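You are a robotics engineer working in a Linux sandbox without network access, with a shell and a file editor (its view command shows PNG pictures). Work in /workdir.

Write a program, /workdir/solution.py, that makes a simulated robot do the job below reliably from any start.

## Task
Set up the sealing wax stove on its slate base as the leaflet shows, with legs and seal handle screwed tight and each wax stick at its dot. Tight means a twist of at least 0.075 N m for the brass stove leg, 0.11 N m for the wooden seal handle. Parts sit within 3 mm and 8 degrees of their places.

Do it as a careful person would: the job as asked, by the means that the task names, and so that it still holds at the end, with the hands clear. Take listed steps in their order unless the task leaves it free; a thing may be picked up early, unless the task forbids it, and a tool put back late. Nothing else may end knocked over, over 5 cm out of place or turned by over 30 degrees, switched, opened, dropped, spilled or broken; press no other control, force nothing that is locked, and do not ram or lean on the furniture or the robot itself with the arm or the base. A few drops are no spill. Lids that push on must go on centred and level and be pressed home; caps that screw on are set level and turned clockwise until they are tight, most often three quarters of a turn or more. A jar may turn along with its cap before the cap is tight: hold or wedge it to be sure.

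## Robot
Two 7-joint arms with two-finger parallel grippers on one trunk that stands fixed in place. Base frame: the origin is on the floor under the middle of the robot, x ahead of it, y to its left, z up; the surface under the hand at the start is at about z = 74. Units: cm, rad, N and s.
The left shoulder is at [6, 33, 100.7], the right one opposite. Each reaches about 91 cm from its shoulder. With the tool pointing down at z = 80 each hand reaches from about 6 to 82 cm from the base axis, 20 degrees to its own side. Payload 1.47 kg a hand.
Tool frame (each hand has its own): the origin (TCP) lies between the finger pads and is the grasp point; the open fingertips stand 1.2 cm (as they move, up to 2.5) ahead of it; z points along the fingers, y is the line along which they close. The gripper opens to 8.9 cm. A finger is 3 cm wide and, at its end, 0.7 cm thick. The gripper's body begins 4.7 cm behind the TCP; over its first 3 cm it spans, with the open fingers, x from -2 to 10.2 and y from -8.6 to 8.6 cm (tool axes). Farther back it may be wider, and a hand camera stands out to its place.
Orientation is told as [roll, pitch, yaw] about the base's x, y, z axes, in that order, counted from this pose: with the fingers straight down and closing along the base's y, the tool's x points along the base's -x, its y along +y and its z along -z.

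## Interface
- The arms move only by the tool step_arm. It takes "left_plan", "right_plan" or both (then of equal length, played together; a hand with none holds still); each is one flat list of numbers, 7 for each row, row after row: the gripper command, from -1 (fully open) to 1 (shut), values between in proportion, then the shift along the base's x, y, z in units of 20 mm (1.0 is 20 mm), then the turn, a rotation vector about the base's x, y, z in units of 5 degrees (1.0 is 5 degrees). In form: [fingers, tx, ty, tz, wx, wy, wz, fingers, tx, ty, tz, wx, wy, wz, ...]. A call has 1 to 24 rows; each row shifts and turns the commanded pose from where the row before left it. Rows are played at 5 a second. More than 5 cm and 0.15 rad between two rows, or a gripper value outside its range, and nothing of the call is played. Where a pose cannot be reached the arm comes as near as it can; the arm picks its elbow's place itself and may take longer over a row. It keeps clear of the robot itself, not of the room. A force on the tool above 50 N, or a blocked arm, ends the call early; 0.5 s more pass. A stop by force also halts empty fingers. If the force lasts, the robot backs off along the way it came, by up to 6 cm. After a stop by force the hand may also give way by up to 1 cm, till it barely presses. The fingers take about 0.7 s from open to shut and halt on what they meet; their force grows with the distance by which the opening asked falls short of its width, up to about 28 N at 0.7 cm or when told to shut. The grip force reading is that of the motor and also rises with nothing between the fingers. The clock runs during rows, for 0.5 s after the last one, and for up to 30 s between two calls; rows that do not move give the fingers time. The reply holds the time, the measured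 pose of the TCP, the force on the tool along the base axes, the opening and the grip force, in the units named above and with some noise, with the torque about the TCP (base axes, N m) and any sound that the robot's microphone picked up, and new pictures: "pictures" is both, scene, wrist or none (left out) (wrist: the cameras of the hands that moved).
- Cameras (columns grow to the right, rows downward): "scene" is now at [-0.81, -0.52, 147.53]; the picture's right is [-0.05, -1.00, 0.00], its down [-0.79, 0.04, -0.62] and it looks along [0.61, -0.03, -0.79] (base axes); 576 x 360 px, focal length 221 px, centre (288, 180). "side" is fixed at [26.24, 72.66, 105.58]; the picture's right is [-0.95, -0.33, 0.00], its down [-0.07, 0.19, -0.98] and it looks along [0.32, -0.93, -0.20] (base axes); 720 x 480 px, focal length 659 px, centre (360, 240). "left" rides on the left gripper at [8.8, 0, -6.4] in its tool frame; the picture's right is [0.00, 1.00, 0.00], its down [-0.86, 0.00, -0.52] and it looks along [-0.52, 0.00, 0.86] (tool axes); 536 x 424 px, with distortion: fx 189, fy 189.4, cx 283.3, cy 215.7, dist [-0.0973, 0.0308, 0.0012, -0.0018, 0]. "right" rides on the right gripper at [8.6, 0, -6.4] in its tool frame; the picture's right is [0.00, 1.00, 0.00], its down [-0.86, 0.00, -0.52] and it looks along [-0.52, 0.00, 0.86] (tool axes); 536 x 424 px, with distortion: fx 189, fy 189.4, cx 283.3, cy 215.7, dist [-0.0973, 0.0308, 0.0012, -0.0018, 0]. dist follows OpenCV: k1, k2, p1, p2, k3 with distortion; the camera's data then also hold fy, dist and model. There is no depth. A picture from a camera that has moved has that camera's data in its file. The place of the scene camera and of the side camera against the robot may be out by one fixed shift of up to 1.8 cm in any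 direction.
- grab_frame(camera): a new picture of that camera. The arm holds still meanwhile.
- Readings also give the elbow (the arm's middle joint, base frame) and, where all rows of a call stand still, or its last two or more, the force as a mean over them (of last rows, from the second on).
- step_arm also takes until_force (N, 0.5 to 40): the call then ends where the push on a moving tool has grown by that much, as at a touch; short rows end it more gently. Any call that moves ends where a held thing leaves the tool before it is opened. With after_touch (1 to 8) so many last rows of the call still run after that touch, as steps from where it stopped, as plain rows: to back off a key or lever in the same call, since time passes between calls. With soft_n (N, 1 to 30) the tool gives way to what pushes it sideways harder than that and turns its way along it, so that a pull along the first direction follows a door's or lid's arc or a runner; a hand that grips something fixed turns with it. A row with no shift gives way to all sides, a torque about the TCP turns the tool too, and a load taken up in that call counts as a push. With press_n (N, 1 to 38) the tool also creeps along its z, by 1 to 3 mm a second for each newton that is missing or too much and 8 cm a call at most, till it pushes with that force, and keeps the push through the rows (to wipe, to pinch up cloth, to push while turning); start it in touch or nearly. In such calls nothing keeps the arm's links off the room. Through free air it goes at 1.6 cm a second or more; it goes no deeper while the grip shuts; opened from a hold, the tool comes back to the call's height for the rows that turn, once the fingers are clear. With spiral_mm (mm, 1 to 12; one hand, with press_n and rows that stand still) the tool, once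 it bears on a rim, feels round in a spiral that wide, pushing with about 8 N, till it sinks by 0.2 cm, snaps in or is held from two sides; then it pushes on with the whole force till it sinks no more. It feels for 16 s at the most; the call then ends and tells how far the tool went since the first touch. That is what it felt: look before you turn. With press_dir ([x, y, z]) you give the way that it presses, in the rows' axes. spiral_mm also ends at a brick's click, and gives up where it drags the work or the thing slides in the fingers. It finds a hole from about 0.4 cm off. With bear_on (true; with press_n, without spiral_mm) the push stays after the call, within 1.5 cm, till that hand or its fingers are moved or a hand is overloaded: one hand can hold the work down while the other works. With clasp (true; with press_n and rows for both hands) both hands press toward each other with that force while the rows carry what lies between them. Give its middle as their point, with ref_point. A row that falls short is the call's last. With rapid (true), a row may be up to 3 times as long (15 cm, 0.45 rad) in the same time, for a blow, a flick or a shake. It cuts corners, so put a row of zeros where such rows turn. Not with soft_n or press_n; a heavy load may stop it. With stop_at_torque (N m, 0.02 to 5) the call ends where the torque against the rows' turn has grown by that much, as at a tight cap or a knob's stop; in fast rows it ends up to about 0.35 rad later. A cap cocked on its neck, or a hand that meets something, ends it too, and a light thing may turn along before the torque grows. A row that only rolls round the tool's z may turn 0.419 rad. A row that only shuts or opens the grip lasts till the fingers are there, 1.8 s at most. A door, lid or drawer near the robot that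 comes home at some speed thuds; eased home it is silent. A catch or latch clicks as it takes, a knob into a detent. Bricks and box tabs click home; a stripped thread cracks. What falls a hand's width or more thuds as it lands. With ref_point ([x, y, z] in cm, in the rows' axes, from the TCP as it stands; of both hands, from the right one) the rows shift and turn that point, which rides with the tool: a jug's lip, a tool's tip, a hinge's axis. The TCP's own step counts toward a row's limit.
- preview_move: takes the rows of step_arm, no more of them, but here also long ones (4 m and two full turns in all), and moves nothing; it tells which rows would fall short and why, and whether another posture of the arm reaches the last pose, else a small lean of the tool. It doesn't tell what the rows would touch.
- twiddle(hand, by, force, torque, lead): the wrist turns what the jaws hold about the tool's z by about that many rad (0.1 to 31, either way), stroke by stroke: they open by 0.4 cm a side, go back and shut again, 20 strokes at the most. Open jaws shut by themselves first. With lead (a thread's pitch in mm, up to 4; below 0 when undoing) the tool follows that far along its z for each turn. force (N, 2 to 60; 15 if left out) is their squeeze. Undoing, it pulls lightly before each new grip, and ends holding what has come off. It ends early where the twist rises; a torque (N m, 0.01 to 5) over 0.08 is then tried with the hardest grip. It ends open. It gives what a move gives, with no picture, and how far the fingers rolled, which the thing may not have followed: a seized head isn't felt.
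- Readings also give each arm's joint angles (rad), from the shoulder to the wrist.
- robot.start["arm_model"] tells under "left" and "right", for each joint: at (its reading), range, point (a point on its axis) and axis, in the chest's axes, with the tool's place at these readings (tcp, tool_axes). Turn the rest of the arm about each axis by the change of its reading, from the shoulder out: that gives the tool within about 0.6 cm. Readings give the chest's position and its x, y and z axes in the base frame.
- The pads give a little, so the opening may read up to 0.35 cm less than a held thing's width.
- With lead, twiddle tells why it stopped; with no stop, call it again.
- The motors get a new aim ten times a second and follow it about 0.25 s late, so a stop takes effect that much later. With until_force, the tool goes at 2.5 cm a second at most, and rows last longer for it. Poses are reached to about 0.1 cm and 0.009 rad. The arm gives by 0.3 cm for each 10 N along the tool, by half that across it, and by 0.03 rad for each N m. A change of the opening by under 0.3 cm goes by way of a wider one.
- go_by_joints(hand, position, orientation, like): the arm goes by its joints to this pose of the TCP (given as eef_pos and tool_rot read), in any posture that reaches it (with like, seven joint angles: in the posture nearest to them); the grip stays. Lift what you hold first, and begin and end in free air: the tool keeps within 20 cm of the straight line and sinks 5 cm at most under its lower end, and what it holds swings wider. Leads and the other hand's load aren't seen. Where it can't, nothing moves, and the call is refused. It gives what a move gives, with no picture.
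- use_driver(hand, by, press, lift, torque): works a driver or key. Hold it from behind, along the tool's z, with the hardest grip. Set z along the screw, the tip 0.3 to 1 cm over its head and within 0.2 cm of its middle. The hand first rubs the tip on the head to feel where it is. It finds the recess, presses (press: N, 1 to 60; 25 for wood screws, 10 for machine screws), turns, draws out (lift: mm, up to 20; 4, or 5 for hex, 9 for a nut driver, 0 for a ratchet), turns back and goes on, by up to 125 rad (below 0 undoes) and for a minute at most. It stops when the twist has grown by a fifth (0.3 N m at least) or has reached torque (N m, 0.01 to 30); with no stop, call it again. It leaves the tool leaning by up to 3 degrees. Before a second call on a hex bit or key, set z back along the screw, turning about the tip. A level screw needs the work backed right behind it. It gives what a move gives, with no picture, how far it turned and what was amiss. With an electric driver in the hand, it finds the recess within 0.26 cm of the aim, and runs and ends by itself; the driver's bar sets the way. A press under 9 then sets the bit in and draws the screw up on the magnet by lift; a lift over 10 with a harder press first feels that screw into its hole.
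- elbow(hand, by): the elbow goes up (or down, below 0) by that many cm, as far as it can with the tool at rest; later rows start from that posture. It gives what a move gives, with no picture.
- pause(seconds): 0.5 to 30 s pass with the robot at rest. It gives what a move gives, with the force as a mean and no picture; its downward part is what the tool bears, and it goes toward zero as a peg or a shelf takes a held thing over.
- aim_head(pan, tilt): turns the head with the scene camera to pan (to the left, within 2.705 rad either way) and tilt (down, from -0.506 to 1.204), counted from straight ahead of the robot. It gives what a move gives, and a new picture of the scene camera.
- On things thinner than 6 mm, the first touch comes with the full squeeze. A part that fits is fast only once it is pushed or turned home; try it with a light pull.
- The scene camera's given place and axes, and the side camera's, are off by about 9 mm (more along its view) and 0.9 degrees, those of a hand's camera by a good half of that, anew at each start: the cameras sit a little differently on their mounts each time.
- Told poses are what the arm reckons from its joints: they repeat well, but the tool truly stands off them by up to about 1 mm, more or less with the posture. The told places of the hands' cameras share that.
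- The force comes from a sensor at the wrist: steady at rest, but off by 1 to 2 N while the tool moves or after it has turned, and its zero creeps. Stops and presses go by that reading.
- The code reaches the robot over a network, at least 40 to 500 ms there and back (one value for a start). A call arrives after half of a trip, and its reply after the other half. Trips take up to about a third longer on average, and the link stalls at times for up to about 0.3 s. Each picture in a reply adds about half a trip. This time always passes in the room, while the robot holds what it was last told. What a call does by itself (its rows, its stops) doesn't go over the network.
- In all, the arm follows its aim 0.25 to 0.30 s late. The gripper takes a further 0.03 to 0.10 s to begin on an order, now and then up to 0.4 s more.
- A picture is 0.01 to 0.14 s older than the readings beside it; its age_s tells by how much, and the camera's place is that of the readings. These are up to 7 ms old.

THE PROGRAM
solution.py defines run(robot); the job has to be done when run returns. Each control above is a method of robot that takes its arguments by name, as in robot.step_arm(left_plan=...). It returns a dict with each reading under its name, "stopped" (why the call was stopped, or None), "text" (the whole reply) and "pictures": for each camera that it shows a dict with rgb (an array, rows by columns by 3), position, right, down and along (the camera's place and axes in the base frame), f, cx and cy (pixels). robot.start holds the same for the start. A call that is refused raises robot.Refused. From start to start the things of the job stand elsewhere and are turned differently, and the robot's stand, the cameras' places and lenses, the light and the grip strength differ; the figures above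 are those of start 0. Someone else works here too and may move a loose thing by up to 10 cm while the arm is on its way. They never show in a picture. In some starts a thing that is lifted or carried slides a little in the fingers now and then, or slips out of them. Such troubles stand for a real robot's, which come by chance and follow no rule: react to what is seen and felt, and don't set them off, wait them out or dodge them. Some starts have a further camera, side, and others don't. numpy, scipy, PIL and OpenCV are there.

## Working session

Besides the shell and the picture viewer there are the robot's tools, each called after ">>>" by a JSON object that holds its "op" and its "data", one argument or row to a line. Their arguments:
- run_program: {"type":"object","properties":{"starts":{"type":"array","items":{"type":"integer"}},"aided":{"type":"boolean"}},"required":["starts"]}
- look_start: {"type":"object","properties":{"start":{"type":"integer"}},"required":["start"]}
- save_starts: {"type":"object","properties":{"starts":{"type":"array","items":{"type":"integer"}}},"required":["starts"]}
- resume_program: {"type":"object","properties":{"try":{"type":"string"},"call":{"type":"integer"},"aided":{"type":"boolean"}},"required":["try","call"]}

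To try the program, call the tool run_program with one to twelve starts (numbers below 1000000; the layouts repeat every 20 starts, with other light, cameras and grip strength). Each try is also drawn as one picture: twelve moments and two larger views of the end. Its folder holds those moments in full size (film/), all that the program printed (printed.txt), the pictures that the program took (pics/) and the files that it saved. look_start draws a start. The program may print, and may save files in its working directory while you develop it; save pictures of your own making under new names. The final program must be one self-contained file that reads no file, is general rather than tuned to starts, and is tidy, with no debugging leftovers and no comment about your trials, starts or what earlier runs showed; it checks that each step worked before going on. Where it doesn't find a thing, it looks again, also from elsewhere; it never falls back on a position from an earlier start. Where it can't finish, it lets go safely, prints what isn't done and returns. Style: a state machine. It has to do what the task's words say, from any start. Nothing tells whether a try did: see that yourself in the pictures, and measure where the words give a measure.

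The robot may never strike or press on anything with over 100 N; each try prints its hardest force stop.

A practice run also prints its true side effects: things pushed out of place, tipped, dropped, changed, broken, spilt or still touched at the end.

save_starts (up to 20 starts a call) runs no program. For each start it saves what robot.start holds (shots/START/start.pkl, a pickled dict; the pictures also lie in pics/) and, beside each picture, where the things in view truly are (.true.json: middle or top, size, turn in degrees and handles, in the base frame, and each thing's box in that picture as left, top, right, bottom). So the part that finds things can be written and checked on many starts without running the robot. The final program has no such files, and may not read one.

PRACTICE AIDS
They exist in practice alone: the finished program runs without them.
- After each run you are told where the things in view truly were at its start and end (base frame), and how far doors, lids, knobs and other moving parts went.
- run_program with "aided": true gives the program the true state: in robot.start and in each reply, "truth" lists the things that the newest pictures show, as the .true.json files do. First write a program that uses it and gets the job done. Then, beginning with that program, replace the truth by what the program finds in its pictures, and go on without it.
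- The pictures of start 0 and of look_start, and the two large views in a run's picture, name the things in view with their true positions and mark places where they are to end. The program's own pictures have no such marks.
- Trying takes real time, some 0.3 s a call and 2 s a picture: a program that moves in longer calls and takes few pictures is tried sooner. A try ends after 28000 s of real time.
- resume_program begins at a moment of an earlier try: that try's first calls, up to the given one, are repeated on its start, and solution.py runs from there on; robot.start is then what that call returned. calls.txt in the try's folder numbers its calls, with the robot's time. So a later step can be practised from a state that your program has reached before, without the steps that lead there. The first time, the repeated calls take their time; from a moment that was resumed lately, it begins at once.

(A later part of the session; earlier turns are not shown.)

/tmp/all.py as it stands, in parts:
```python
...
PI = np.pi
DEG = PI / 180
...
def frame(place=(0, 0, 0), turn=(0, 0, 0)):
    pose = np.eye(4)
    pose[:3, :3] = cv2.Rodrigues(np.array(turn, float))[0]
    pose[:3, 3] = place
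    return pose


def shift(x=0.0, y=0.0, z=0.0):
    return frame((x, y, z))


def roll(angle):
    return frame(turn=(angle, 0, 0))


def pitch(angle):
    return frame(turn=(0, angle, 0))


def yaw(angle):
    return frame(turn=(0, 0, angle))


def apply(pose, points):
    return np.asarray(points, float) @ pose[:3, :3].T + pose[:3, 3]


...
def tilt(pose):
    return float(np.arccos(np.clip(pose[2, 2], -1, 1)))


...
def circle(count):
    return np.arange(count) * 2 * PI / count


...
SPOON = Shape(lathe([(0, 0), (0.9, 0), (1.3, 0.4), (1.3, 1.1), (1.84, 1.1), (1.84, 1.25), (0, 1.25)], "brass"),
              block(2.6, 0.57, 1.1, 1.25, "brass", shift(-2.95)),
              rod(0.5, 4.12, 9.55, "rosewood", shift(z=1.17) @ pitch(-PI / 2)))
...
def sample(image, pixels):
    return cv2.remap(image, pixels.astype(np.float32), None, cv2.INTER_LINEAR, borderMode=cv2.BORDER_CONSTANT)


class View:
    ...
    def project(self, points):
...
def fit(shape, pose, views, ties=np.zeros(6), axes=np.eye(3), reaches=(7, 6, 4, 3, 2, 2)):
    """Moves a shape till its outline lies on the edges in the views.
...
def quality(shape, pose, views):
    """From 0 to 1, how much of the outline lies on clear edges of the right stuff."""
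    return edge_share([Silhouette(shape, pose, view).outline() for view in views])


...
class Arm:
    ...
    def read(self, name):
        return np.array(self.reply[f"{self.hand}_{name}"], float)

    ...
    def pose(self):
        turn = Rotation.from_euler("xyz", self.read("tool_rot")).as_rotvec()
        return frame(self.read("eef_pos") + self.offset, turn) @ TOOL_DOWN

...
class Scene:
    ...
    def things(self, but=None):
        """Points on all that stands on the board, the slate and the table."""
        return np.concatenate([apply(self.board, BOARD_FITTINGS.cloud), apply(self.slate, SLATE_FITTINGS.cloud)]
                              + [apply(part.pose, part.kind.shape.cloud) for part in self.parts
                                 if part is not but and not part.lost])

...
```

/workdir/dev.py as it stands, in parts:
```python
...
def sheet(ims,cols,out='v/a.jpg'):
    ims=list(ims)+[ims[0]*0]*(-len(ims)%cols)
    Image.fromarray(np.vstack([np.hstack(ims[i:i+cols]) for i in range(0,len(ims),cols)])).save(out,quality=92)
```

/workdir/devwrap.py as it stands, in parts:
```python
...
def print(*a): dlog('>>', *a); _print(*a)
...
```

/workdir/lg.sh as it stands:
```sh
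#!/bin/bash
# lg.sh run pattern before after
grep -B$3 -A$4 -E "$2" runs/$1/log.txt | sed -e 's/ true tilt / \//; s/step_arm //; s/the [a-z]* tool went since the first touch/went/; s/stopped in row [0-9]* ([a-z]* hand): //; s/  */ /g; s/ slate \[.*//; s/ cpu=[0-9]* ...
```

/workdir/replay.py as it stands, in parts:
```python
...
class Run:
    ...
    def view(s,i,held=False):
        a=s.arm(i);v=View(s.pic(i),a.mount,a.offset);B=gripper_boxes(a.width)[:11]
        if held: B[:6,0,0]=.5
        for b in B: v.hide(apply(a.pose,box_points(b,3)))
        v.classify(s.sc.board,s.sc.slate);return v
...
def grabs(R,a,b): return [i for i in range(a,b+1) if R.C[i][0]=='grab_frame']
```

>>> {"op": "run_program", "data": {
  "starts": [13,14,15,16,18,19,0,4,47,42],
  "aided": true
}}

```text
start 13: the program ran to its end; ended at 876 s after 318 calls; force stops 0; side effects: none; picture: runs/012_start13/film.png
truly, at the start (base frame, cm): unlit tea light middle [57.9, 23.4, 75.8], turned -77.0 degrees; copper trivet middle [60.8, 33.8, 75.8], turned -63.0 degrees; melting spoon middle [48.9, -7.6, 75.0], turned 99.0 degrees; square brass seal middle [56.2, -12.4, 76.4], turned 78.0 degrees; red wax stick middle [68.2, -15.0, 78.8], turned -90.0 degrees; green wax stick middle [68.2, -22.0, 78.8], turned -90.0 degrees; brass stove leg middle [70.7, 20.5, 78.0], turned -90.0 degrees; brass stove leg middle [70.7, 25.5, 78.0], turned -90.0 degrees; brass stove leg middle [70.7, 30.5, 78.0], turned -90.0 degrees; wooden seal handle middle [59.0, -27.2, 78.4], turned 95.0 degrees; wax stove board middle [62.2, 3.0, 75.3], turned -90.0 degrees; slate stove base middle [67.7, 3.0, 79.4], turned -90.0 degrees
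truly, at the end (base frame, cm): unlit tea light middle [67.7, 5.8, 77.3], turned -92.0 degrees; copper trivet middle [67.7, 5.0, 82.7], turned -90.0 degrees; melting spoon middle [67.7, 9.6, 83.1], turned -90.0 degrees; square brass seal middle [67.7, -2.8, 77.6], turned 91.0 degrees; red wax stick middle [70.7, -8.2, 79.4], turned -89.0 degrees; green wax stick middle [64.7, -8.2, 79.4], turned -90.0 degrees; brass stove leg middle [70.6, 7.6, 80.0], turned -103.0 degrees; brass stove leg middle [67.7, 2.5, 80.0], turned -98.0 degrees; brass stove leg middle [64.7, 7.6, 80.0], turned -102.0 degrees; wooden seal handle middle [67.7, -2.8, 81.5], turned 111.0 degrees
Setback: stopped in row 1 (left hand): the held thing left the tool; the commanded pose is now the measured one.
The stove is set up.

start 14: the program ran to its end; ended at 823 s after 352 calls; force stops 0; side effects: none; picture: runs/012_start14/film.png
truly, at the start (base frame, cm): unlit tea light middle [53.7, 17.7, 75.8], turned 38.0 degrees; copper trivet middle [42.9, 24.7, 75.7], turned 74.0 degrees; melting spoon middle [38.7, 1.3, 75.3], turned 28.0 degrees; square brass seal middle [47.5, -17.1, 76.4], turned 132.0 degrees; red wax stick middle [58.2, -20.0, 78.8], turned -90.0 degrees; green wax stick middle [58.2, -27.0, 78.8], turned -90.0 degrees; brass stove leg middle [60.7, 15.5, 78.0], turned -90.0 degrees; brass stove leg middle [60.7, 20.5, 78.0], turned -90.0 degrees; brass stove leg middle [60.7, 25.5, 78.0], turned -90.0 degrees; wooden seal handle middle [49.0, -23.3, 78.4], turned -9.0 degrees; wax stove board middle [52.2, -2.0, 75.3], turned -90.0 degrees; slate stove base middle [57.7, -2.0, 79.4], turned -90.0 degrees; wax stove leaflet middle [79.2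, -2.0, 87.3], turned -90.0 degrees
truly, at the end (base frame, cm): unlit tea light middle [57.7, 0.7, 77.3], turned 16.0 degrees; copper trivet middle [58.3, 1.2, 82.7], turned 30.0 degrees; melting spoon middle [57.7, 4.6, 83.7], turned -91.0 degrees; square brass seal middle [57.7, -7.9, 77.6], turned 91.0 degrees; red wax stick middle [60.7, -13.2, 79.4], turned -90.0 degrees; green wax stick middle [54.6, -13.2, 79.4], turned -90.0 degrees; brass stove leg middle [60.6, 2.5, 80.0], turned -104.0 degrees; brass stove leg middle [57.7, -2.6, 80.0], turned -105.0 degrees; brass stove leg middle [54.7, 2.5, 80.0], turned -120.0 degrees; wooden seal handle middle [57.7, -7.9, 81.5], turned 7.0 degrees
Setback: there is no room to take hold of the melting spoon.
The stove is set up.

start 15: the program ran to its end; ended at 758 s after 298 calls; force stops 0; side effects: none; picture: runs/012_start15/film.png
truly, at the start (base frame, cm): unlit tea light middle [38.1, -14.2, 75.3], turned -103.0 degrees; copper trivet middle [50.7, 13.3, 75.7], turned 16.0 degrees; melting spoon middle [52.9, -33.9, 75.7], turned 95.0 degrees; square brass seal middle [45.8, -20.4, 76.4], turned -3.0 degrees; red wax stick middle [58.2, -25.0, 78.8], turned -90.0 degrees; green wax stick middle [58.2, -32.0, 78.8], turned -90.0 degrees; brass stove leg middle [60.7, 10.5, 78.0], turned -90.0 degrees; brass stove leg middle [60.7, 15.5, 78.0], turned -90.0 degrees; brass stove leg middle [60.7, 20.5, 78.0], turned -90.0 degrees; wooden seal handle middle [36.2, -28.3, 77.3], turned 101.0 degrees; wax stove board middle [52.2, -7.0, 75.3], turned -90.0 degrees; slate stove base middle [57.7, -7.0, 79.4], turned -90.0 degrees
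truly, at the end (base frame, cm): unlit tea light middle [57.6, -4.2, 77.3], turned -114.0 degrees; copper trivet middle [58.4, -3.7, 82.7], turned 30.0 degrees; melting spoon middle [57.6, -0.2, 83.1], turned -90.0 degrees; square brass seal middle [57.7, -12.8, 77.6], turned 2.0 degrees; red wax stick middle [60.7, -18.1, 79.4], turned -92.0 degrees; green wax stick middle [54.7, -18.1, 79.4], turned -89.0 degrees; brass stove leg middle [60.6, -2.5, 80.0], turned -105.0 degrees; brass stove leg middle [57.7, -7.6, 80.0], turned -103.0 degrees; brass stove leg middle [54.7, -2.5, 80.0], turned -112.0 degrees; wooden seal handle middle [57.7, -12.8, 81.5], turned 113.0 degrees
The stove is set up.

start 16: the program ran to its end; ended at 807 s after 309 calls; force stops 0; side effects: none; picture: runs/012_start16/film.png
truly, at the start (base frame, cm): unlit tea light middle [32.1, 6.4, 74.7], turned -134.0 degrees; copper trivet middle [42.1, 15.5, 75.7], turned -111.0 degrees; melting spoon middle [42.4, -46.6, 74.6], turned -11.0 degrees; square brass seal middle [42.3, -18.0, 76.4], turned -24.0 degrees; red wax stick middle [53.2, -30.0, 78.8], turned -90.0 degrees; green wax stick middle [53.2, -37.0, 78.8], turned -90.0 degrees; brass stove leg middle [55.7, 5.5, 78.0], turned -90.0 degrees; brass stove leg middle [55.7, 10.5, 78.0], turned -90.0 degrees; brass stove leg middle [55.7, 15.5, 78.0], turned -90.0 degrees; wooden seal handle middle [40.9, -33.7, 78.4], turned 41.0 degrees; slate stove base middle [52.7, -12.0, 79.4], turned -90.0 degrees; wax stove board middle [47.2, -12.0, 75.3], turned -90.0 degrees; wax stove leaflet middle [74.2, -12.0, 87.3], turned -90.0 degrees
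truly, at the end (base frame, cm): unlit tea light middle [52.7, -9.2, 77.3], turned -149.0 degrees; copper trivet middle [52.8, -10.0, 82.7], turned -90.0 degrees; melting spoon middle [52.8, -5.4, 83.1], turned -90.0 degrees; square brass seal middle [52.7, -17.8, 77.6], turned -88.0 degrees; red wax stick middle [55.7, -23.1, 79.4], turned -91.0 degrees; green wax stick middle [49.7, -23.2, 79.4], turned -90.0 degrees; brass stove leg middle [55.7, -7.5, 80.0], turned -104.0 degrees; brass stove leg middle [49.8, -7.5, 80.0], turned -105.0 degrees; brass stove leg middle [52.7, -12.6, 80.0], turned -120.0 degrees; wooden seal handle middle [52.7, -17.8, 81.5], turned 58.0 degrees
The stove is set up.

start 18: the program ran to its end; ended at 931 s after 347 calls; force stops 0; side effects: none; picture: runs/012_start18/film.png
truly, at the start (base frame, cm): unlit tea light middle [70.6, 28.4, 74.7], turned 140.0 degrees; copper trivet middle [62.5, 26.3, 75.2], turned 92.0 degrees; melting spoon middle [49.2, -5.9, 75.3], turned -101.0 degrees; square brass seal middle [46.7, -15.6, 75.3], turned -125.0 degrees; red wax stick middle [68.2, -25.0, 78.8], turned -90.0 degrees; green wax stick middle [68.2, -32.0, 78.8], turned -90.0 degrees; brass stove leg middle [70.7, 10.5, 78.0], turned -90.0 degrees; brass stove leg middle [70.7, 15.5, 78.0], turned -90.0 degrees; brass stove leg middle [70.7, 20.5, 78.0], turned -90.0 degrees; wooden seal handle middle [48.6, -33.8, 77.3], turned 84.0 degrees; wax stove board middle [62.2, -7.0, 75.3], turned -90.0 degrees; slate stove base middle [67.7, -7.0, 79.4], turned -90.0 degrees
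truly, at the end (base frame, cm): unlit tea light middle [67.8, -4.2, 77.3], turned 125.0 degrees; copper trivet middle [68.5, -3.7, 82.7], turned 30.0 degrees; melting spoon middle [67.8, -0.4, 83.1], turned -90.0 degrees; square brass seal middle [67.7, -12.8, 77.6], turned -178.0 degrees; red wax stick middle [70.7, -18.2, 79.4], turned -92.0 degrees; green wax stick middle [64.7, -18.2, 79.4], turned -90.0 degrees; brass stove leg middle [70.7, -2.5, 80.0], turned -115.0 degrees; brass stove leg middle [64.8, -2.5, 80.0], turned -105.0 degrees; brass stove leg middle [67.7, -7.6, 80.0], turned -120.0 degrees; wooden seal handle middle [67.7, -12.8, 81.5], turned 100.0 degrees
The stove is set up.

start 19: the program ran to its end; ended at 768 s after 293 calls; force stops 0; side effects: none; picture: runs/012_start19/film.png
truly, at the start (base frame, cm): unlit tea light middle [49.3, 15.2, 75.8], turned 17.0 degrees; copper trivet middle [38.8, 8.2, 75.5], turned -91.0 degrees; melting spoon middle [46.5, -11.0, 75.7], turned 61.0 degrees; square brass seal middle [55.3, -23.5, 76.4], turned -88.0 degrees; red wax stick middle [58.2, -20.0, 78.8], turned -90.0 degrees; green wax stick middle [58.2, -27.0, 78.8], turned -90.0 degrees; brass stove leg middle [60.7, 15.5, 78.0], turned -90.0 degrees; brass stove leg middle [60.7, 20.5, 78.0], turned -90.0 degrees; brass stove leg middle [60.7, 25.5, 78.0], turned -90.0 degrees; wooden seal handle middle [52.3, -28.0, 78.4], turned 136.0 degrees; wax stove board middle [52.2, -2.0, 75.3], turned -90.0 degrees; slate stove base middle [57.7, -2.0, 79.4], turned -90.0 degrees
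truly, at the end (base frame, cm): unlit tea light middle [57.6, 0.7, 77.3], turned 2.0 degrees; copper trivet middle [57.6, -0.1, 82.7], turned -90.0 degrees; melting spoon middle [57.6, 4.6, 83.1], turned -90.0 degrees; square brass seal middle [57.7, -7.8, 77.6], turned -88.0 degrees; red wax stick middle [60.7, -13.2, 79.4], turned -89.0 degrees; green wax stick middle [54.7, -13.2, 79.4], turned -88.0 degrees; brass stove leg middle [60.5, 2.5, 80.0], turned -105.0 degrees; brass stove leg middle [57.6, -2.6, 80.0], turned -104.0 degrees; brass stove leg middle [54.6, 2.5, 80.0], turned -120.0 degrees; wooden seal handle middle [57.7, -7.8, 81.5], turned 158.0 degrees
The stove is set up.

start 0: the program ran to its end; ended at 939 s after 368 calls; force stops 0; side effects: none; picture: runs/012_start0/film.png
truly, at the start (base frame, cm): unlit tea light middle [73.1, 20.6, 74.7], turned -86.0 degrees; copper trivet middle [41.9, 11.6, 75.1], turned -141.0 degrees; melting spoon middle [44.8, -11.9, 75.3], turned -110.0 degrees; square brass seal middle [51.3, -22.4, 76.4], turned -81.0 degrees; red wax stick middle [63.2, -30.0, 78.8], turned -90.0 degrees; green wax stick middle [63.2, -37.0, 78.8], turned -90.0 degrees; brass stove leg middle [65.7, 5.5, 78.0], turned -90.0 degrees; brass stove leg middle [65.7, 10.5, 78.0], turned -90.0 degrees; brass stove leg middle [65.7, 15.5, 78.0], turned -90.0 degrees; wooden seal handle middle [53.8, -36.2, 78.4], turned -172.0 degrees; wax stove board middle [57.2, -12.0, 75.3], turned -90.0 degrees; slate stove base middle [62.7, -12.0, 79.4], turned -90.0 degrees
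truly, at the end (base frame, cm): unlit tea light middle [62.7, -9.2, 77.3], turned -114.0 degrees; copper trivet middle [62.7, -9.9, 82.7], turned -90.0 degrees; melting spoon middle [62.7, -5.3, 83.7], turned -90.0 degrees; square brass seal middle [62.6, -17.7, 77.6], turned -89.0 degrees; red wax stick middle [65.7, -23.1, 79.4], turned -89.0 degrees; green wax stick middle [59.7, -23.1, 79.4], turned -92.0 degrees; brass stove leg middle [65.6, -7.4, 80.0], turned -85.0 degrees; brass stove leg middle [59.7, -7.4, 80.0], turned -106.0 degrees; brass stove leg middle [62.7, -12.5, 80.0], turned -102.0 degrees; wooden seal handle middle [62.6, -17.7, 81.5], turned -149.0 degrees
The stove is set up.

start 4: the program ran to its end; ended at 772 s after 300 calls; force stops 0; side effects: none; picture: runs/012_start4/film.png
truly, at the start (base frame, cm): unlit tea light middle [32.6, -6.7, 74.7], turned -76.0 degrees; copper trivet middle [49.1, 18.9, 75.7], turned -26.0 degrees; melting spoon middle [59.3, -29.1, 75.6], turned 97.0 degrees; square brass seal middle [40.0, -15.0, 76.4], turned -107.0 degrees; red wax stick middle [53.2, -20.0, 78.8], turned -90.0 degrees; green wax stick middle [53.2, -27.0, 78.8], turned -90.0 degrees; brass stove leg middle [55.7, 15.5, 78.0], turned -90.0 degrees; brass stove leg middle [55.7, 20.5, 78.0], turned -90.0 degrees; brass stove leg middle [55.7, 25.5, 78.0], turned -90.0 degrees; wooden seal handle middle [36.3, -26.7, 78.4], turned -49.0 degrees; slate stove base middle [52.7, -2.0, 79.4], turned -90.0 degrees; wax stove board middle [47.2, -2.0, 75.3], turned -90.0 degrees; wax stove leaflet middle [74.2, -2.0, 87.3], turned -90.0 degrees
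truly, at the end (base frame, cm): unlit tea light middle [52.7, 0.7, 77.3], turned -107.0 degrees; copper trivet middle [52.6, -0.1, 82.7], turned -90.0 degrees; melting spoon middle [52.6, 4.6, 83.1], turned -90.0 degrees; square brass seal middle [52.7, -7.8, 77.6], turned -88.0 degrees; red wax stick middle [55.7, -13.2, 79.4], turned -91.0 degrees; green wax stick middle [49.7, -13.2, 79.4], turned -89.0 degrees; brass stove leg middle [55.6, 2.5, 80.0], turned -117.0 degrees; brass stove leg middle [52.7, -2.6, 80.0], turned -116.0 degrees; brass stove leg middle [49.7, 2.5, 80.0], turned -117.0 degrees; wooden seal handle middle [52.7, -7.8, 81.5], turned -32.0 degrees
The stove is set up.

start 47: the program ran to its end; ended at 926 s after 396 calls; force stops 0; side effects: none; picture: runs/012_start47/film.png
truly, at the start (base frame, cm): unlit tea light middle [48.5, 16.9, 75.4], turned 119.0 degrees; copper trivet middle [79.4, 21.8, 74.6], turned -11.0 degrees; melting spoon middle [54.7, -7.1, 76.4], turned -90.0 degrees; square brass seal middle [63.1, -23.3, 76.4], turned 2.0 degrees; red wax stick middle [68.2, -25.0, 78.8], turned -90.0 degrees; green wax stick middle [68.2, -32.0, 78.8], turned -90.0 degrees; brass stove leg middle [70.7, 10.5, 78.0], turned -90.0 degrees; brass stove leg middle [70.7, 15.5, 78.0], turned -90.0 degrees; brass stove leg middle [70.7, 20.5, 78.0], turned -90.0 degrees; wooden seal handle middle [65.4, -28.8, 78.4], turned -172.0 degrees; wax stove board middle [62.2, -7.0, 75.3], turned -90.0 degrees; slate stove base middle [67.7, -7.0, 79.4], turned -90.0 degrees
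truly, at the end (base frame, cm): unlit tea light middle [67.6, -4.2, 77.3], turned 91.0 degrees; copper trivet middle [67.7, -5.0, 82.7], turned -90.0 degrees; melting spoon middle [67.6, -0.2, 83.1], turned -90.0 degrees; square brass seal middle [67.6, -12.8, 77.6], turned 2.0 degrees; red wax stick middle [70.7, -18.2, 79.4], turned -91.0 degrees; green wax stick middle [64.6, -18.2, 79.4], turned -91.0 degrees; brass stove leg middle [70.5, -2.5, 80.0], turned -115.0 degrees; brass stove leg middle [67.6, -7.6, 80.0], turned -100.0 degrees; brass stove leg middle [64.7, -2.5, 80.0], turned -105.0 degrees; wooden seal handle middle [67.6, -12.8, 81.5], turned -151.0 degrees
Setback: stopped in row 8 (left hand): the held thing left the tool; the commanded pose is now the measured one.
The stove is set up.

start 42: the program ran to its end; ended at 706 s after 299 calls; force stops 0; side effects: none; picture: runs/012_start42/film.png
truly, at the start (base frame, cm): unlit tea light middle [40.4, 10.8, 75.8], turned 47.0 degrees; copper trivet middle [42.3, -1.1, 75.7], turned -37.0 degrees; melting spoon middle [55.7, -44.4, 75.1], turned -141.0 degrees; square brass seal middle [39.8, -26.5, 76.4], turned -30.0 degrees; red wax stick middle [58.2, -30.0, 78.8], turned -90.0 degrees; green wax stick middle [58.2, -37.0, 78.8], turned -90.0 degrees; brass stove leg middle [60.7, 5.5, 78.0], turned -90.0 degrees; brass stove leg middle [60.7, 10.5, 78.0], turned -90.0 degrees; brass stove leg middle [60.7, 15.5, 78.0], turned -90.0 degrees; wooden seal handle middle [42.6, -34.5, 78.4], turned 121.0 degrees; wax stove board middle [52.2, -12.0, 75.3], turned -90.0 degrees; slate stove base middle [57.7, -12.0, 79.4], turned -90.0 degrees; wax stove leaflet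 middle [79.2, -12.0, 87.3], turned -90.0 degrees
truly, at the end (base frame, cm): unlit tea light middle [57.7, -9.3, 77.3], turned 47.0 degrees; copper trivet middle [58.4, -8.8, 82.7], turned 30.0 degrees; melting spoon middle [57.7, -5.3, 83.1], turned -90.0 degrees; square brass seal middle [57.7, -17.8, 77.6], turned 2.0 degrees; red wax stick middle [60.7, -23.2, 79.4], turned -87.0 degrees; green wax stick middle [54.6, -23.2, 79.4], turned -90.0 degrees; brass stove leg middle [60.6, -7.5, 80.0], turned -94.0 degrees; brass stove leg middle [57.7, -12.6, 80.0], turned -116.0 degrees; brass stove leg middle [54.7, -7.5, 80.0], turned -105.0 degrees; wooden seal handle middle [57.7, -17.8, 81.5], turned 140.0 degrees
The stove is set up.
```

```bash
cd /workdir; for s in 14 0; do echo == $s; grep -n "spoon" runs/012_start$s/log.txt | head -1; ./lg.sh 012_start$s "spoon" 0 3 | tail -n +6 | grep -v "^--" | cut -c1-170; done
```

```text
== 14
9:    melting spoon at [38.75  1.34 75.33] tilt 12.1 err [0.05 0.04 0.03] true tilt 12 dyaw -0.3
[152] t=439 locate melting spoon
 search melting spoon True [0.96 0.95] at [38.63 1.29 75.97] tilt 167.7 err [-0.07 -0.01 0.67] /12 dyaw -0.4
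[156] t=445 pick melting spoon
 plan None 0.5s
 plan None 0.4s
 plan None 0.1s
 track melting spoon True [0.93 0.95 0.91] at [38.64 1.27 75.96] tilt 167.5 err [-0.06 -0.03 0.66] /12 dyaw -0.4
[163] t=461 set_aside melting spoon
 SIDE VIEW True
 hold: vs plan [-0.18 0.01 0.01] [ 0.04 -0.27 -0.58] at [45.39 25.83 82.73] tilt 67.1 err [ 0.49 0.53 -0.27] /113 dyaw 0.2
[179] t=485 locate melting spoon
 search melting spoon True [0.82 0.87] at [48.41 26.24 74.66] tilt 5.0 err [-0.09 0.14 -1.24] /169 dyaw 1.0
[185] t=496 pick melting spoon
 plan None 0.3s
 plan None 0.2s
 plan None 0.0s
>> Setback: there is no room to take hold of the melting spoon.
[185] t=496 recover melting spoon
[185] t=496 locate melting spoon
 search melting spoon True [0.93 0.9 ] at [48.43 26.25 75.19] tilt 12.5 err [-0.07 0.15 -0.71] /169 dyaw 0.2
[189] t=504 pick melting spoon
 plan None 0.5s
 plan left cost 3.16 tcp [-8.7 -0.58 3.33] lean 15 slant 3 open 2.4 twist 2.2>2.1 0.3s
 track melting spoon True [0.9 0.89 0.9 ] at [48.44 26.22 75.25] tilt 9.5 err [-0.06 0.12 -0.65] /169 dyaw -0.3
[196] t=515 set_aside melting spoon
 SIDE VIEW True
 hold: vs plan [ 0.01 0.02 -0.09] [-0. -0.41 -0.02] at [48.02 26.38 78.49] tilt 0.4 err [ 0.02 -0.02 -0.61] /178 dyaw -0.8
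[209] t=534 locate melting spoon
 search melting spoon True [0.94 0.93] at [48.03 26.41 75.26] tilt 9.5 err [ 0.13 0.01 -0.64] /169 dyaw -0.1
[215] t=542 pick melting spoon
 plan left cost 5.13 tcp [-6.88 0. 3.49] lean 15 slant 17 open 2.4 twist -1.0>-1.9 2.7s
 track melting spoon True [0.94 0.93 0.61] at [48.03 26.39 75.28] tilt 9.8 err [ 0.13 -0.01 -0.62] /169 dyaw -0.2
[227] t=563 seat melting spoon
 SIDE VIEW True
 hold: vs plan [-0.06 -0.01 -0.18] [-0. -1.14 -0.28] at [57.73 4.53 85.75] tilt 1.2 err [ 0.03 -0.07 -0.55] /179 dyaw 0.1
 sunk True [3] [ 0.09 -0.1 0.1 ] F [ 0.1 -0.2 0.4]
[237] t=581 locate melting spoon
 seated melting spoon True [0.77 0.81] off seat [-0.03 -0.09 0.04] at [57.68 4.54 83.07] tilt 0.0 err [-0.02 -0.06 -0.63] /180 dyaw 0.2
[243] t=590 locate seal
 search seal True [0.89 0.77] at [ 47.48 -17.07 76.41] tilt 0.0 err [-0.02 0.03 0.01] /0 dyaw 0.1
[248] t=600 pick seal
 seated melting spoon True [0.75 0.68] off seat [-0.05 -0.09 0.16] at [57.72 4.57 83.19] tilt 0.0 err [ 0.02 -0.03 -0.51] /180 dyaw -0.1
 seated seal True [0.31 0.78] off seat [-0. 0.01 0.05] at [57.67 -7.8 77.65] tilt 0.0 err [-0.03 0.1 0.05] /0 dyaw -1.2
 seated seal handle True [0.66 0.78] off seat [0.02 0.01 0.08] at [57.69 -7.8 81.53] tilt 0.0 err [-0.01 0.1 0.03] /0
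 seated red wax stick True [0.89 0.83] off seat [0.04 0.05 0.02] at [ 60.7 -13.17 79.47] tilt 0.0 err [-0. 0.03 0.07] /0 dyaw 0.2
== 0
9:    melting spoon at [ 44.87 -11.98  75.41] tilt 18.5 err [ 0.07 -0.08  0.11] true tilt 28 dyaw 0.3
[185] t=544 locate melting spoon
 search melting spoon True [0.93 0.95] at [ 44.65 -12.04 76.07] tilt 167.5 err [-0.15 -0.04 0.87] /12 dyaw -0.3
[189] t=550 pick melting spoon
 plan None 0.5s
 plan None 0.4s
 plan None 0.1s
 track melting spoon True [0.9 0.95 0.87] at [ 44.62 -12.03 76.01] tilt 167.6 err [-0.18 -0.03 0.81] /12 dyaw -0.3
[196] t=570 set_aside melting spoon
 SIDE VIEW True
 hold: vs plan [-0.2 0.08 0.19] [-0. 1.71 -0.37] at [48.99 1.25 83.24] tilt 86.4 err [-0.31 -0.35 -0.06] /95 dyaw -10.2
[211] t=594 locate melting spoon
 search melting spoon False [0.06 0.03] at [48.84 0.87 80.69] tilt 84.7 err [3.14 5.07 4.79] /169 dyaw -43.4
 search melting spoon True [0.95 0.93] at [45.87 -4.3 75.33] tilt 11.0 err [ 0.17 -0.1 -0.57] /169 dyaw 0.4
[218] t=607 locate melting spoon
 search melting spoon True [0.93 0.94] at [45.85 -4.31 75.35] tilt 10.9 err [ 0.15 -0.11 -0.55] /169 dyaw 0.3
[222] t=616 pick melting spoon
 plan left cost 1.28 tcp [-5. -0.58 3.33] lean 15 slant 4 open 2.4 twist -1.6>0.9 0.7s
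 track melting spoon True [0.93 0.93 0.93] at [45.88 -4.29 75.34] tilt 10.4 err [ 0.18 -0.09 -0.56] /169 dyaw 0.2
[235] t=640 seat melting spoon
 hold: vs plan [-0.02 0.02 -0.02] [0. 0. 0.27] at [62.74 -5.27 85.59] tilt 0.2 err [ 0.04 -0.07 -0.61] /179 dyaw -0.2
 sunk True [3] [0.02 0. 0.08] F [0. 0.1 0.4]
[240] t=648 locate melting spoon
 seated melting spoon True [0.62 0.77] off seat [ 0.03 -0.07 0.07] at [62.63 -5.39 83.1 ] tilt 0.0 err [-0.07 -0.09 -0.6 ] /180 dyaw 0.5
[246] t=655 locate seal
 search seal True [0.96 0.96] at [ 51.32 -22.44 76.4 ] tilt 0.0 err [ 0.02 -0.04 -0. ] /0 dyaw -0.5
[251] t=664 pick seal
 seated melting spoon True [0.74 0.59] off seat [ 0.02 -0.06 0.11] at [62.66 -5.36 83.14] tilt 0.0 err [-0.04 -0.06 -0.56] /180 dyaw 0.4
 seated seal False [0.26 0.37] off seat [ 0.02 -0.01 0.03] at [ 62.67 -17.78 77.63] tilt 0.0 err [ 0.07 -0.08 0.03] /0 dyaw -0.6
 seated seal handle True [0.7 0.75] off seat [-0.01 0.01 -0.02] at [ 62.64 -17.76 81.43] tilt 0.0 err [ 0.04 -0.06 -0.07] /0
 seated red wax stick True [0.82 0.85] off seat [ 0.02 0.01 -0.11] at [ 65.66 -23.17 79.34] tilt 0.0 err [-0.04 -0.07 -0.06] /0 dyaw -1.7
```

```bash
cd /workdir && cat > e4.py <<'E'
from replay import *
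R=Run('012_start14');ims=[]
for i in grabs(R,152,156)+grabs(R,163,179)+grabs(R,185,189)+grabs(R,196,209)+grabs(R,227,243):
    v=R.view(i);tr=R.C[i][2].get('truth');t=[t for t in things(tr) if 'spoon' in t['name']]
    if not t: continue
    t=t[0];print(i,R.C[i][1],{k:t[k] for k in t if k not in('name',)})
    px=v.project(np.array(t['centre'])); b=t['box'];c=np.array([b[0]+b[2],b[1]+b[3]])/2;h=max(b[2]-b[0],b[3]-b[1])/2+5;size=380
    k=size/(2*h);M=np.array([[k,0,size/2-k*c[0]],[0,k,size/2-k*c[1]]])
    im=cv2.warpAffine(np.clip(v.rgb,0,255).astype(np.uint8),M,(size,size),flags=cv2.INTER_CUBIC)[::-1,::-1].copy();cv2.putText(im,str(i),(5,20),0,.6,(255,255,255),2);ims.append(im)
sheet(ims,4)
E
python3 e4.py | cut -c1-330
```

```text
152 {'camera': 'left'} {'centre': [38.7, 1.3, 75.3], 'size': [11.4, 3.5, 1.7], 'yaw': 28.0, 'tilt': 12, 'foot_top_z': [73.2, 77.4]}Traceback (most recent call last):
  File "/workdir/e4.py", line 7, in <module>
    px=v.project(np.array(t['centre'])); b=t['box'];c=np.array([b[0]+b[2],b[1]+b[3]])/2;h=max(b[2]-b[0],b[3]-b[1])/2+5;size=380
                                           ~^^^^^^^
KeyError: 'box'
```

View /workdir/v/a.jpg

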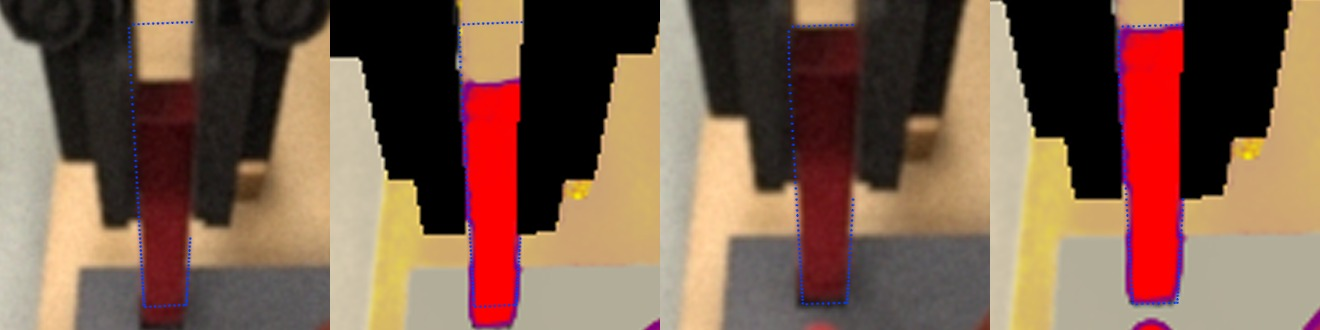

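```bash
cd /workdir && cat > e4.py <<'E'
from replay import *
R=Run('012_start14');ims=[]
for i in grabs(R,152,156)+grabs(R,163,179)+grabs(R,185,189)+grabs(R,196,209)+grabs(R,227,243):
    v=R.view(i);tr=R.C[i][2].get('truth');t=[t for t in things(tr) if 'spoon' in t['name']]
    if not t or i==152: continue
    t=t[0];print(i,R.C[i][1],{k:t[k] for k in t if k not in('name',)})
    px=v.project(np.array(t['centre'])+np.array([[6*np.cos(t['yaw']*DEG)*s,6*np.sin(t['yaw']*DEG)*s,z] for s in(-1,1) for z in(-1,1)])); c=(px.max(0)+px.min(0))/2;h=np.ptp(px,axis=0).max()/2+8;size=380
    k=size/(2*h);M=np.array([[k,0,size/2-k*c[0]],[0,k,size/2-k*c[1]]])
    im=cv2.warpAffine(np.clip(v.rgb,0,255).astype(np.uint8),M,(size,size),flags=cv2.INTER_CUBIC)[::-1,::-1].copy();cv2.putText(im,str(i),(5,20),0,.6,(255,255,255),2);ims.append(im)
sheet(ims,4)
E
python3 e4.py | cut -c1-330
```

```text
154 {'camera': 'left'} {'centre': [38.7, 1.3, 75.3], 'size': [11.4, 3.5, 1.7], 'yaw': 28.0, 'tilt': 12, 'foot_top_z': [73.2, 77.4]}
156 {'camera': 'left'} {'centre': [38.7, 1.3, 75.3], 'size': [11.4, 3.5, 1.7], 'yaw': 28.0, 'tilt': 12, 'foot_top_z': [73.2, 77.4]}
170 {'camera': 'left'} {'centre': [44.9, 25.3, 83.0], 'size': [11.4, 3.5, 1.7], 'yaw': -96.0, 'tilt': 113, 'foot_top_z': [77.1, 88.8]}
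173 {'camera': 'right'} {'centre': [44.9, 25.3, 83.0], 'size': [11.4, 3.5, 1.7], 'yaw': -97.0, 'tilt': 113, 'foot_top_z': [77.1, 88.8]}
185 {'camera': 'left'} {'centre': [48.5, 26.1, 75.9], 'size': [11.4, 3.5, 1.7], 'yaw': -131.0, 'tilt': 169, 'foot_top_z': [74.7, 77.2]}
187 {'camera': 'left'} {'centre': [48.5, 26.1, 75.9], 'size': [11.4, 3.5, 1.7], 'yaw': -131.0, 'tilt': 169, 'foot_top_z': [74.7, 77.2]}
189 {'camera': 'left'} {'centre': [48.5, 26.1, 75.9], 'size': [11.4, 3.5, 1.7], 'yaw': -131.0, 'tilt': 169, 'foot_top_z': [74.7, 77.2]}
200 {'camera': 'left'} {'centre': [48.0, 26.3, 79.1], 'size': [11.4, 3.5, 1.7], 'yaw': -119.0, 'tilt': 178, 'foot_top_z': [78.1, 80.1]}
203 {'camera': 'right'} {'centre': [48.0, 26.4, 79.1], 'size': [11.4, 3.5, 1.7], 'yaw': -119.0, 'tilt': 178, 'foot_top_z': [78.1, 80.1]}
228 {'camera': 'left'} {'centre': [57.7, 4.6, 86.2], 'size': [11.4, 3.5, 1.7], 'yaw': -90.0, 'tilt': 179, 'foot_top_z': [85.3, 87.1]}
231 {'camera': 'right'} {'centre': [57.7, 4.6, 86.3], 'size': [11.4, 3.5, 1.7], 'yaw': -90.0, 'tilt': 179, 'foot_top_z': [85.3, 87.2]}
241 {'camera': 'left'} {'centre': [57.7, 4.6, 83.7], 'size': [11.4, 3.5, 1.7], 'yaw': -91.0, 'tilt': 180, 'foot_top_z': [82.9, 84.6]}
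243 {'camera': 'left'} {'centre': [57.7, 4.6, 83.7], 'size': [11.4, 3.5, 1.7], 'yaw': -91.0, 'tilt': 180, 'foot_top_z': [82.9, 84.6]}
```

View /workdir/v/a.jpg

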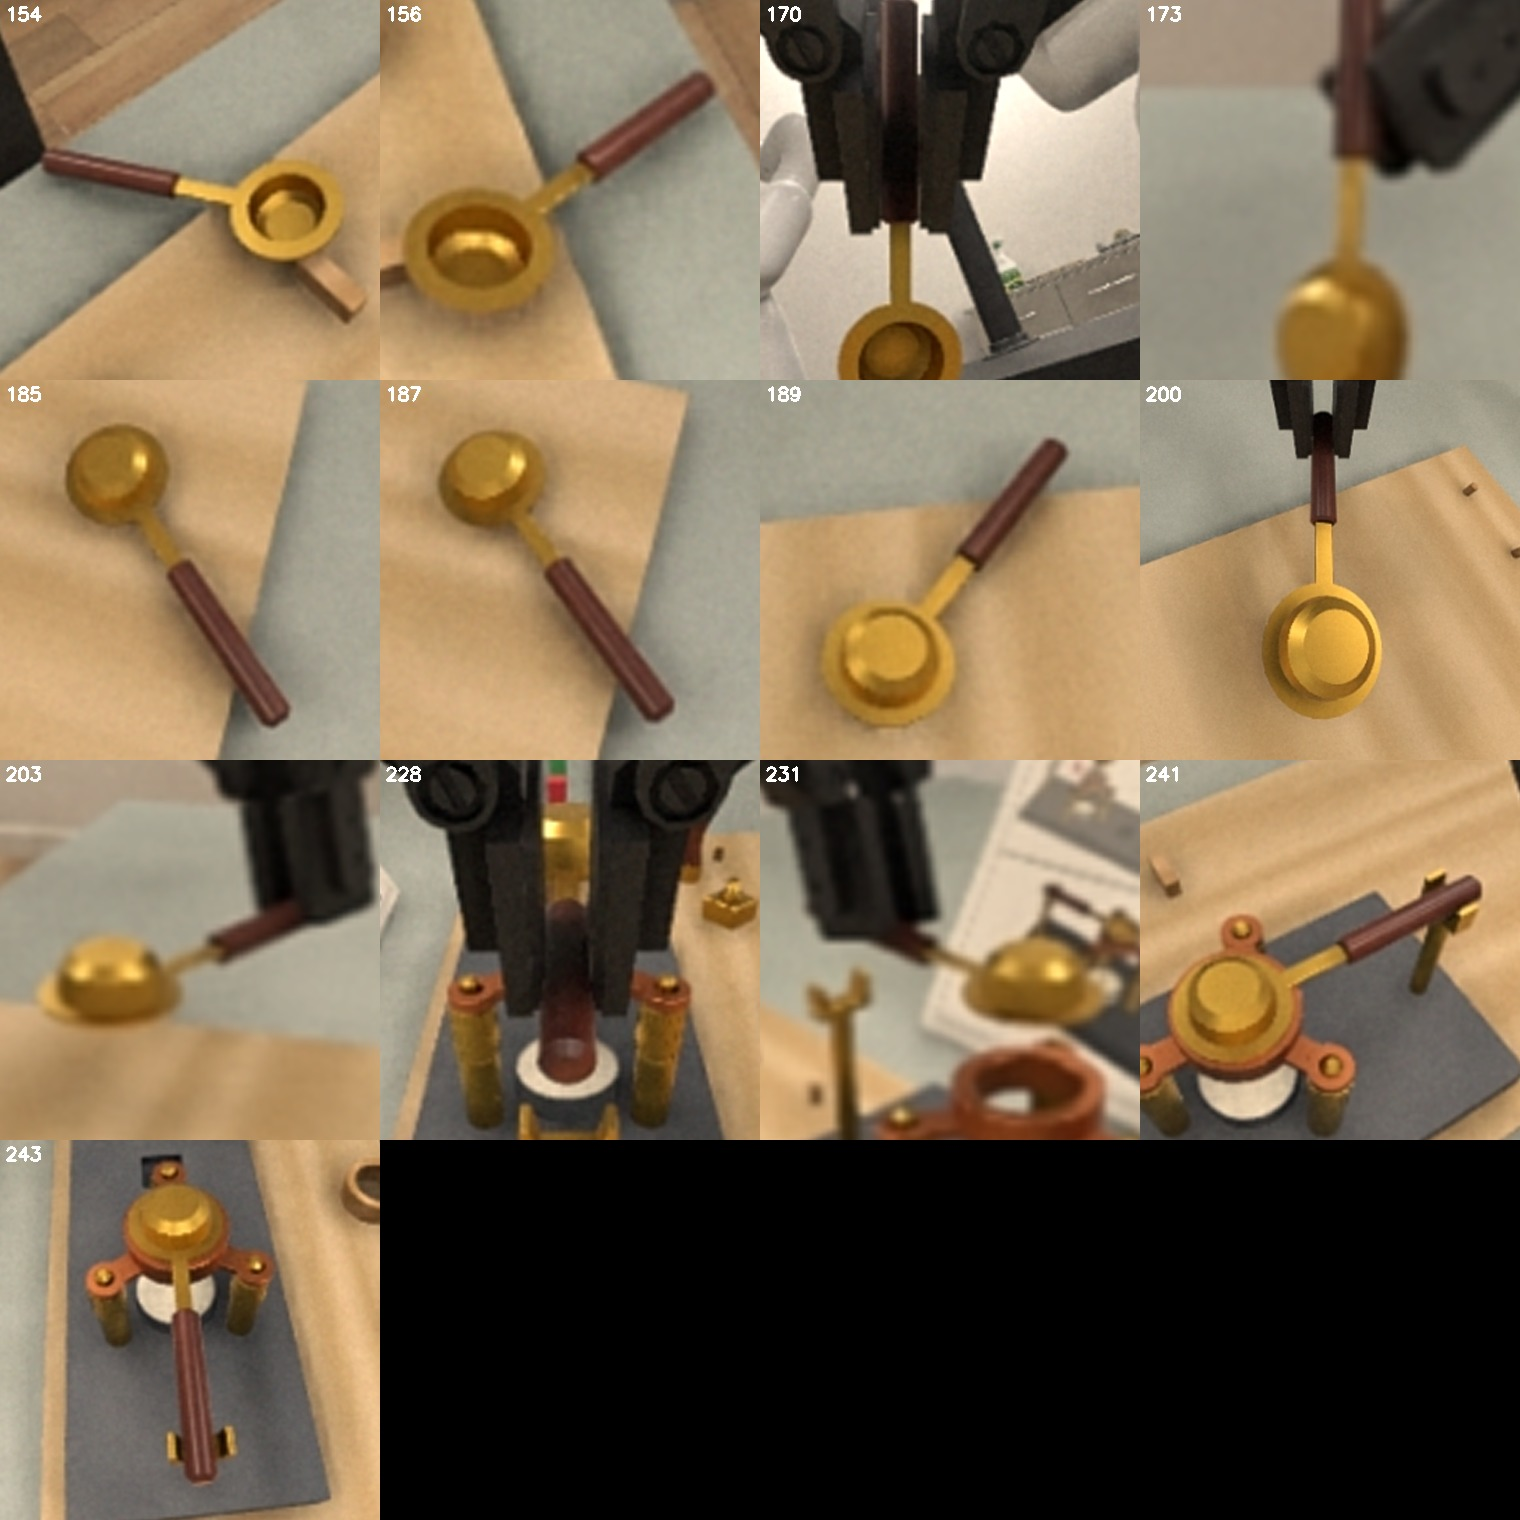

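```bash
cd /workdir && cat > e5.py <<'E'
from replay import *
import re
FLIP=shift(z=1.17)@roll(PI)@shift(z=-1.17)
def shade(pose,v):
    if tilt(pose)>PI/2: pose=pose@FLIP
    eye=apply(inv(pose),v.eye);away=np.arctan2(-eye[1],-eye[0]);slope=norm(eye[:2])/(eye[2]-1.25)
    a=away+np.linspace(-.7,.7,9);ring=lambda r,z,a:np.c_[r*np.cos(a),r*np.sin(a),z+0*a]
    wall=apply(pose,np.concatenate([ring(1.17,z,a) for z in(.85,1.0)]));fl=apply(pose,ring(1.52,1.25,circle(24)))
    g=lambda P:np.median(sample(v.rgb,v.project(P)[None])[0][:,1])
    return round(float(g(wall)/g(fl)),2),round(float(slope),2),int(g(fl)),int(norm(eye))
out=[]
for run in sorted(glob.glob('runs/01[12]_*')):
    run=run[5:];R=Run(run);L=open(f'runs/{run}/log.txt').read().split('\n');H=[(int(m[1]),m[2]) for l in L for m in[re.match(r'\[(\d+)\] t=\S+ cpu=\S+ (.*)',l)] if m]
    for (a,n),(b,_) in zip(H,H[1:]):
        if n.startswith(('locate melting','review')):
            gs=grabs(R,a+1,b)[:2];t=[t for t in things(R.C[gs[0]][2].get('truth')) if 'spoon' in t['name']]
            if not t: continue
            t=t[0];vs=[R.view(i) for i in gs];mid=(SPOON.corners.max(0)+SPOON.corners.min(0))/2
            ps=[fit(SPOON,frame(t['centre'])@yaw(t['yaw']*DEG)@pitch(p*DEG)@roll(PI*(t['tilt']>90))@frame(-mid),vs) for p in(0,-12,12)];P=max(ps,key=lambda p:quality(SPOON,p,vs))
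            print(run,a,n[:6],t['tilt'],round(quality(SPOON,P,vs),2),[shade(P,v) for v in vs]);out.append((run,gs,t,P))
pickle.dump(out,open('spoons.pkl','wb'))
E
python3 e5.py
```

```text
011_start1 155 locate 12 0.92 [(0.64, 0.63, 108, 21), (0.27, 0.42, 187, 23)]
011_start1 180 locate 0 0.82 [(0.21, 0.51, 256, 18), (0.66, 0.57, 125, 18)]
011_start1 328 review 0 0.76 [(0.75, 0.41, 115, 19), (0.41, 0.88, 164, 22)]
011_start10 187 locate 5 0.94 [(0.7, 0.64, 97, 23), (0.29, 0.64, 187, 21)]
011_start10 209 locate 0 0.64 [(0.21, 0.66, 219, 18), (0.8, 0.33, 101, 19)]
011_start10 321 review 0 0.77 [(0.89, 0.46, 96, 19), (0.33, 0.93, 170, 22)]
011_start11 201 locate 5 0.95 [(0.31, 0.56, 210, 22), (0.62, 0.66, 116, 22)]
011_start11 221 locate 0 0.6 [(0.39, 0.64, 194, 20), (0.47, 0.37, 156, 19)]
011_start11 334 review 0 0.87 [(0.66, 0.49, 117, 18), (0.33, 0.92, 179, 21)]
011_start3 157 locate 5 0.95 [(0.64, 0.69, 98, 22), (0.38, 0.76, 135, 23)]
011_start3 182 locate 5 0.96 [(0.21, 0.53, 221, 21), (0.38, 0.61, 166, 21)]
011_start3 204 locate 0 0.8 [(0.21, 0.46, 193, 17), (0.72, 0.53, 97, 19)]
011_start3 319 review 0 0.78 [(0.73, 0.39, 110, 18), (0.44, 0.82, 159, 21)]
011_start5 153 locate 28 0.93 [(0.6, 1.63, 101, 21), (0.39, 0.6, 147, 21)]
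011_start5 174 locate 0 0.75 [(0.29, 0.64, 235, 19), (0.36, 0.52, 179, 18)]
011_start5 286 review 0 0.86 [(0.68, 0.49, 112, 18), (0.41, 0.95, 161, 22)]
011_start6 173 locate 3 0.92 [(0.33, 0.72, 215, 23), (0.36, 0.41, 154, 21)]
011_start6 194 locate 0 0.72 [(0.33, 0.63, 235, 18), (0.32, 0.47, 202, 17)]
011_start6 304 review 0 0.85 [(0.61, 0.48, 127, 18), (0.37, 0.9, 163, 21)]
012_start0 185 locate 12 0.94 [(0.52, 0.83, 127, 24), (0.41, 0.79, 124, 23)]
012_start0 211 locate 169 0.94 [(1.14, 0.39, 97, 26), (1.17, 0.66, 124, 25)]
012_start0 218 locate 169 0.93 [(1.21, 0.75, 126, 22), (1.09, 0.75, 136, 24)]
012_start0 240 locate 180 0.72 [(1.12, 0.38, 147, 18), (1.18, 0.55, 98, 20)]
012_start0 358 review 180 0.73 [(1.12, 0.42, 96, 20), (1.25, 0.67, 133, 23)]
012_start13 168 locate 2 0.92 [(0.35, 0.63, 181, 22), (0.36, 0.47, 182, 22)]
012_start13 198 locate 0 0.83 [(0.43, 0.51, 142, 17), (0.57, 0.76, 126, 19)]
012_start13 312 review 0 0.77 [(0.52, 0.36, 140, 19), (0.31, 0.6, 186, 22)]
012_start14 152 locate 12 0.96 [(0.37, 0.63, 159, 21), (0.59, 0.78, 114, 21)]
012_start14 179 locate 169 0.94 [(1.28, 0.4, 140, 23), (1.19, 0.44, 90, 24)]
012_start14 185 locate 169 0.92 [(1.26, 0.61, 98, 24), (1.19, 0.4, 132, 22)]
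012_start14 209 locate 169 0.94 [(1.23, 0.47, 172, 21), (1.15, 0.93, 126, 23)]
012_start14 237 locate 180 0.79 [(1.21, 0.56, 126, 18), (1.06, 0.74, 111, 20)]
012_start14 346 review 180 0.74 [(1.17, 0.48, 96, 18), (1.22, 0.88, 127, 21)]
012_start15 159 locate 6 0.94 [(0.61, 0.62, 114, 21), (0.27, 0.63, 174, 23)]
012_start15 183 locate 0 0.73 [(0.3, 0.52, 204, 18), (0.45, 0.49, 146, 18)]
012_start15 292 review 0 0.85 [(0.63, 0.52, 114, 19), (0.43, 0.98, 144, 22)]
012_start16 157 locate 5 0.94 [(0.4, 0.58, 166, 21), (0.28, 0.57, 183, 22)]
012_start16 181 locate 0 0.73 [(0.29, 0.56, 221, 18), (0.49, 0.5, 148, 17)]
012_start16 303 review 0 0.76 [(0.63, 0.4, 120, 17), (0.43, 0.85, 144, 20)]
012_start18 188 locate 29 0.87 [(0.68, 1.7, 91, 24), (0.25, 0.79, 186, 22)]
012_start18 209 locate 0 0.75 [(0.25, 0.75, 229, 20), (0.36, 0.36, 168, 19)]
012_start18 341 review 0 0.79 [(0.64, 0.32, 120, 19), (0.31, 0.76, 196, 22)]
012_start19 154 locate 5 0.92 [(0.61, 0.56, 118, 20), (0.28, 0.56, 185, 21)]
012_start19 177 locate 0 0.77 [(0.33, 0.69, 209, 18), (0.55, 0.66, 116, 18)]
012_start19 287 review 0 0.81 [(0.62, 0.45, 116, 18), (0.39, 0.87, 149, 21)]
012_start4 155 locate 12 0.91 [(0.59, 0.57, 112, 22), (0.25, 0.43, 216, 23)]
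012_start4 185 locate 0 0.84 [(0.53, 0.58, 134, 19), (0.49, 0.68, 131, 20)]
012_start4 294 review 0 0.81 [(0.63, 0.44, 112, 19), (0.45, 0.84, 137, 22)]
012_start42 154 locate 3 0.94 [(0.54, 0.8, 105, 23), (0.26, 0.44, 165, 21)]
012_start42 178 locate 0 0.84 [(0.32, 0.71, 220, 19), (0.69, 0.65, 107, 18)]
012_start42 293 review 0 0.83 [(0.69, 0.47, 111, 18), (0.31, 0.92, 195, 21)]
012_start47 253 locate 0 0.86 [(0.25, 0.51, 203, 19), (0.55, 0.69, 118, 21)]
012_start47 273 locate 0 0.8 [(0.48, 0.44, 150, 17), (0.62, 0.83, 127, 18)]
012_start47 390 review 0 0.79 [(0.58, 0.36, 121, 20), (0.32, 0.8, 189, 23)]
```

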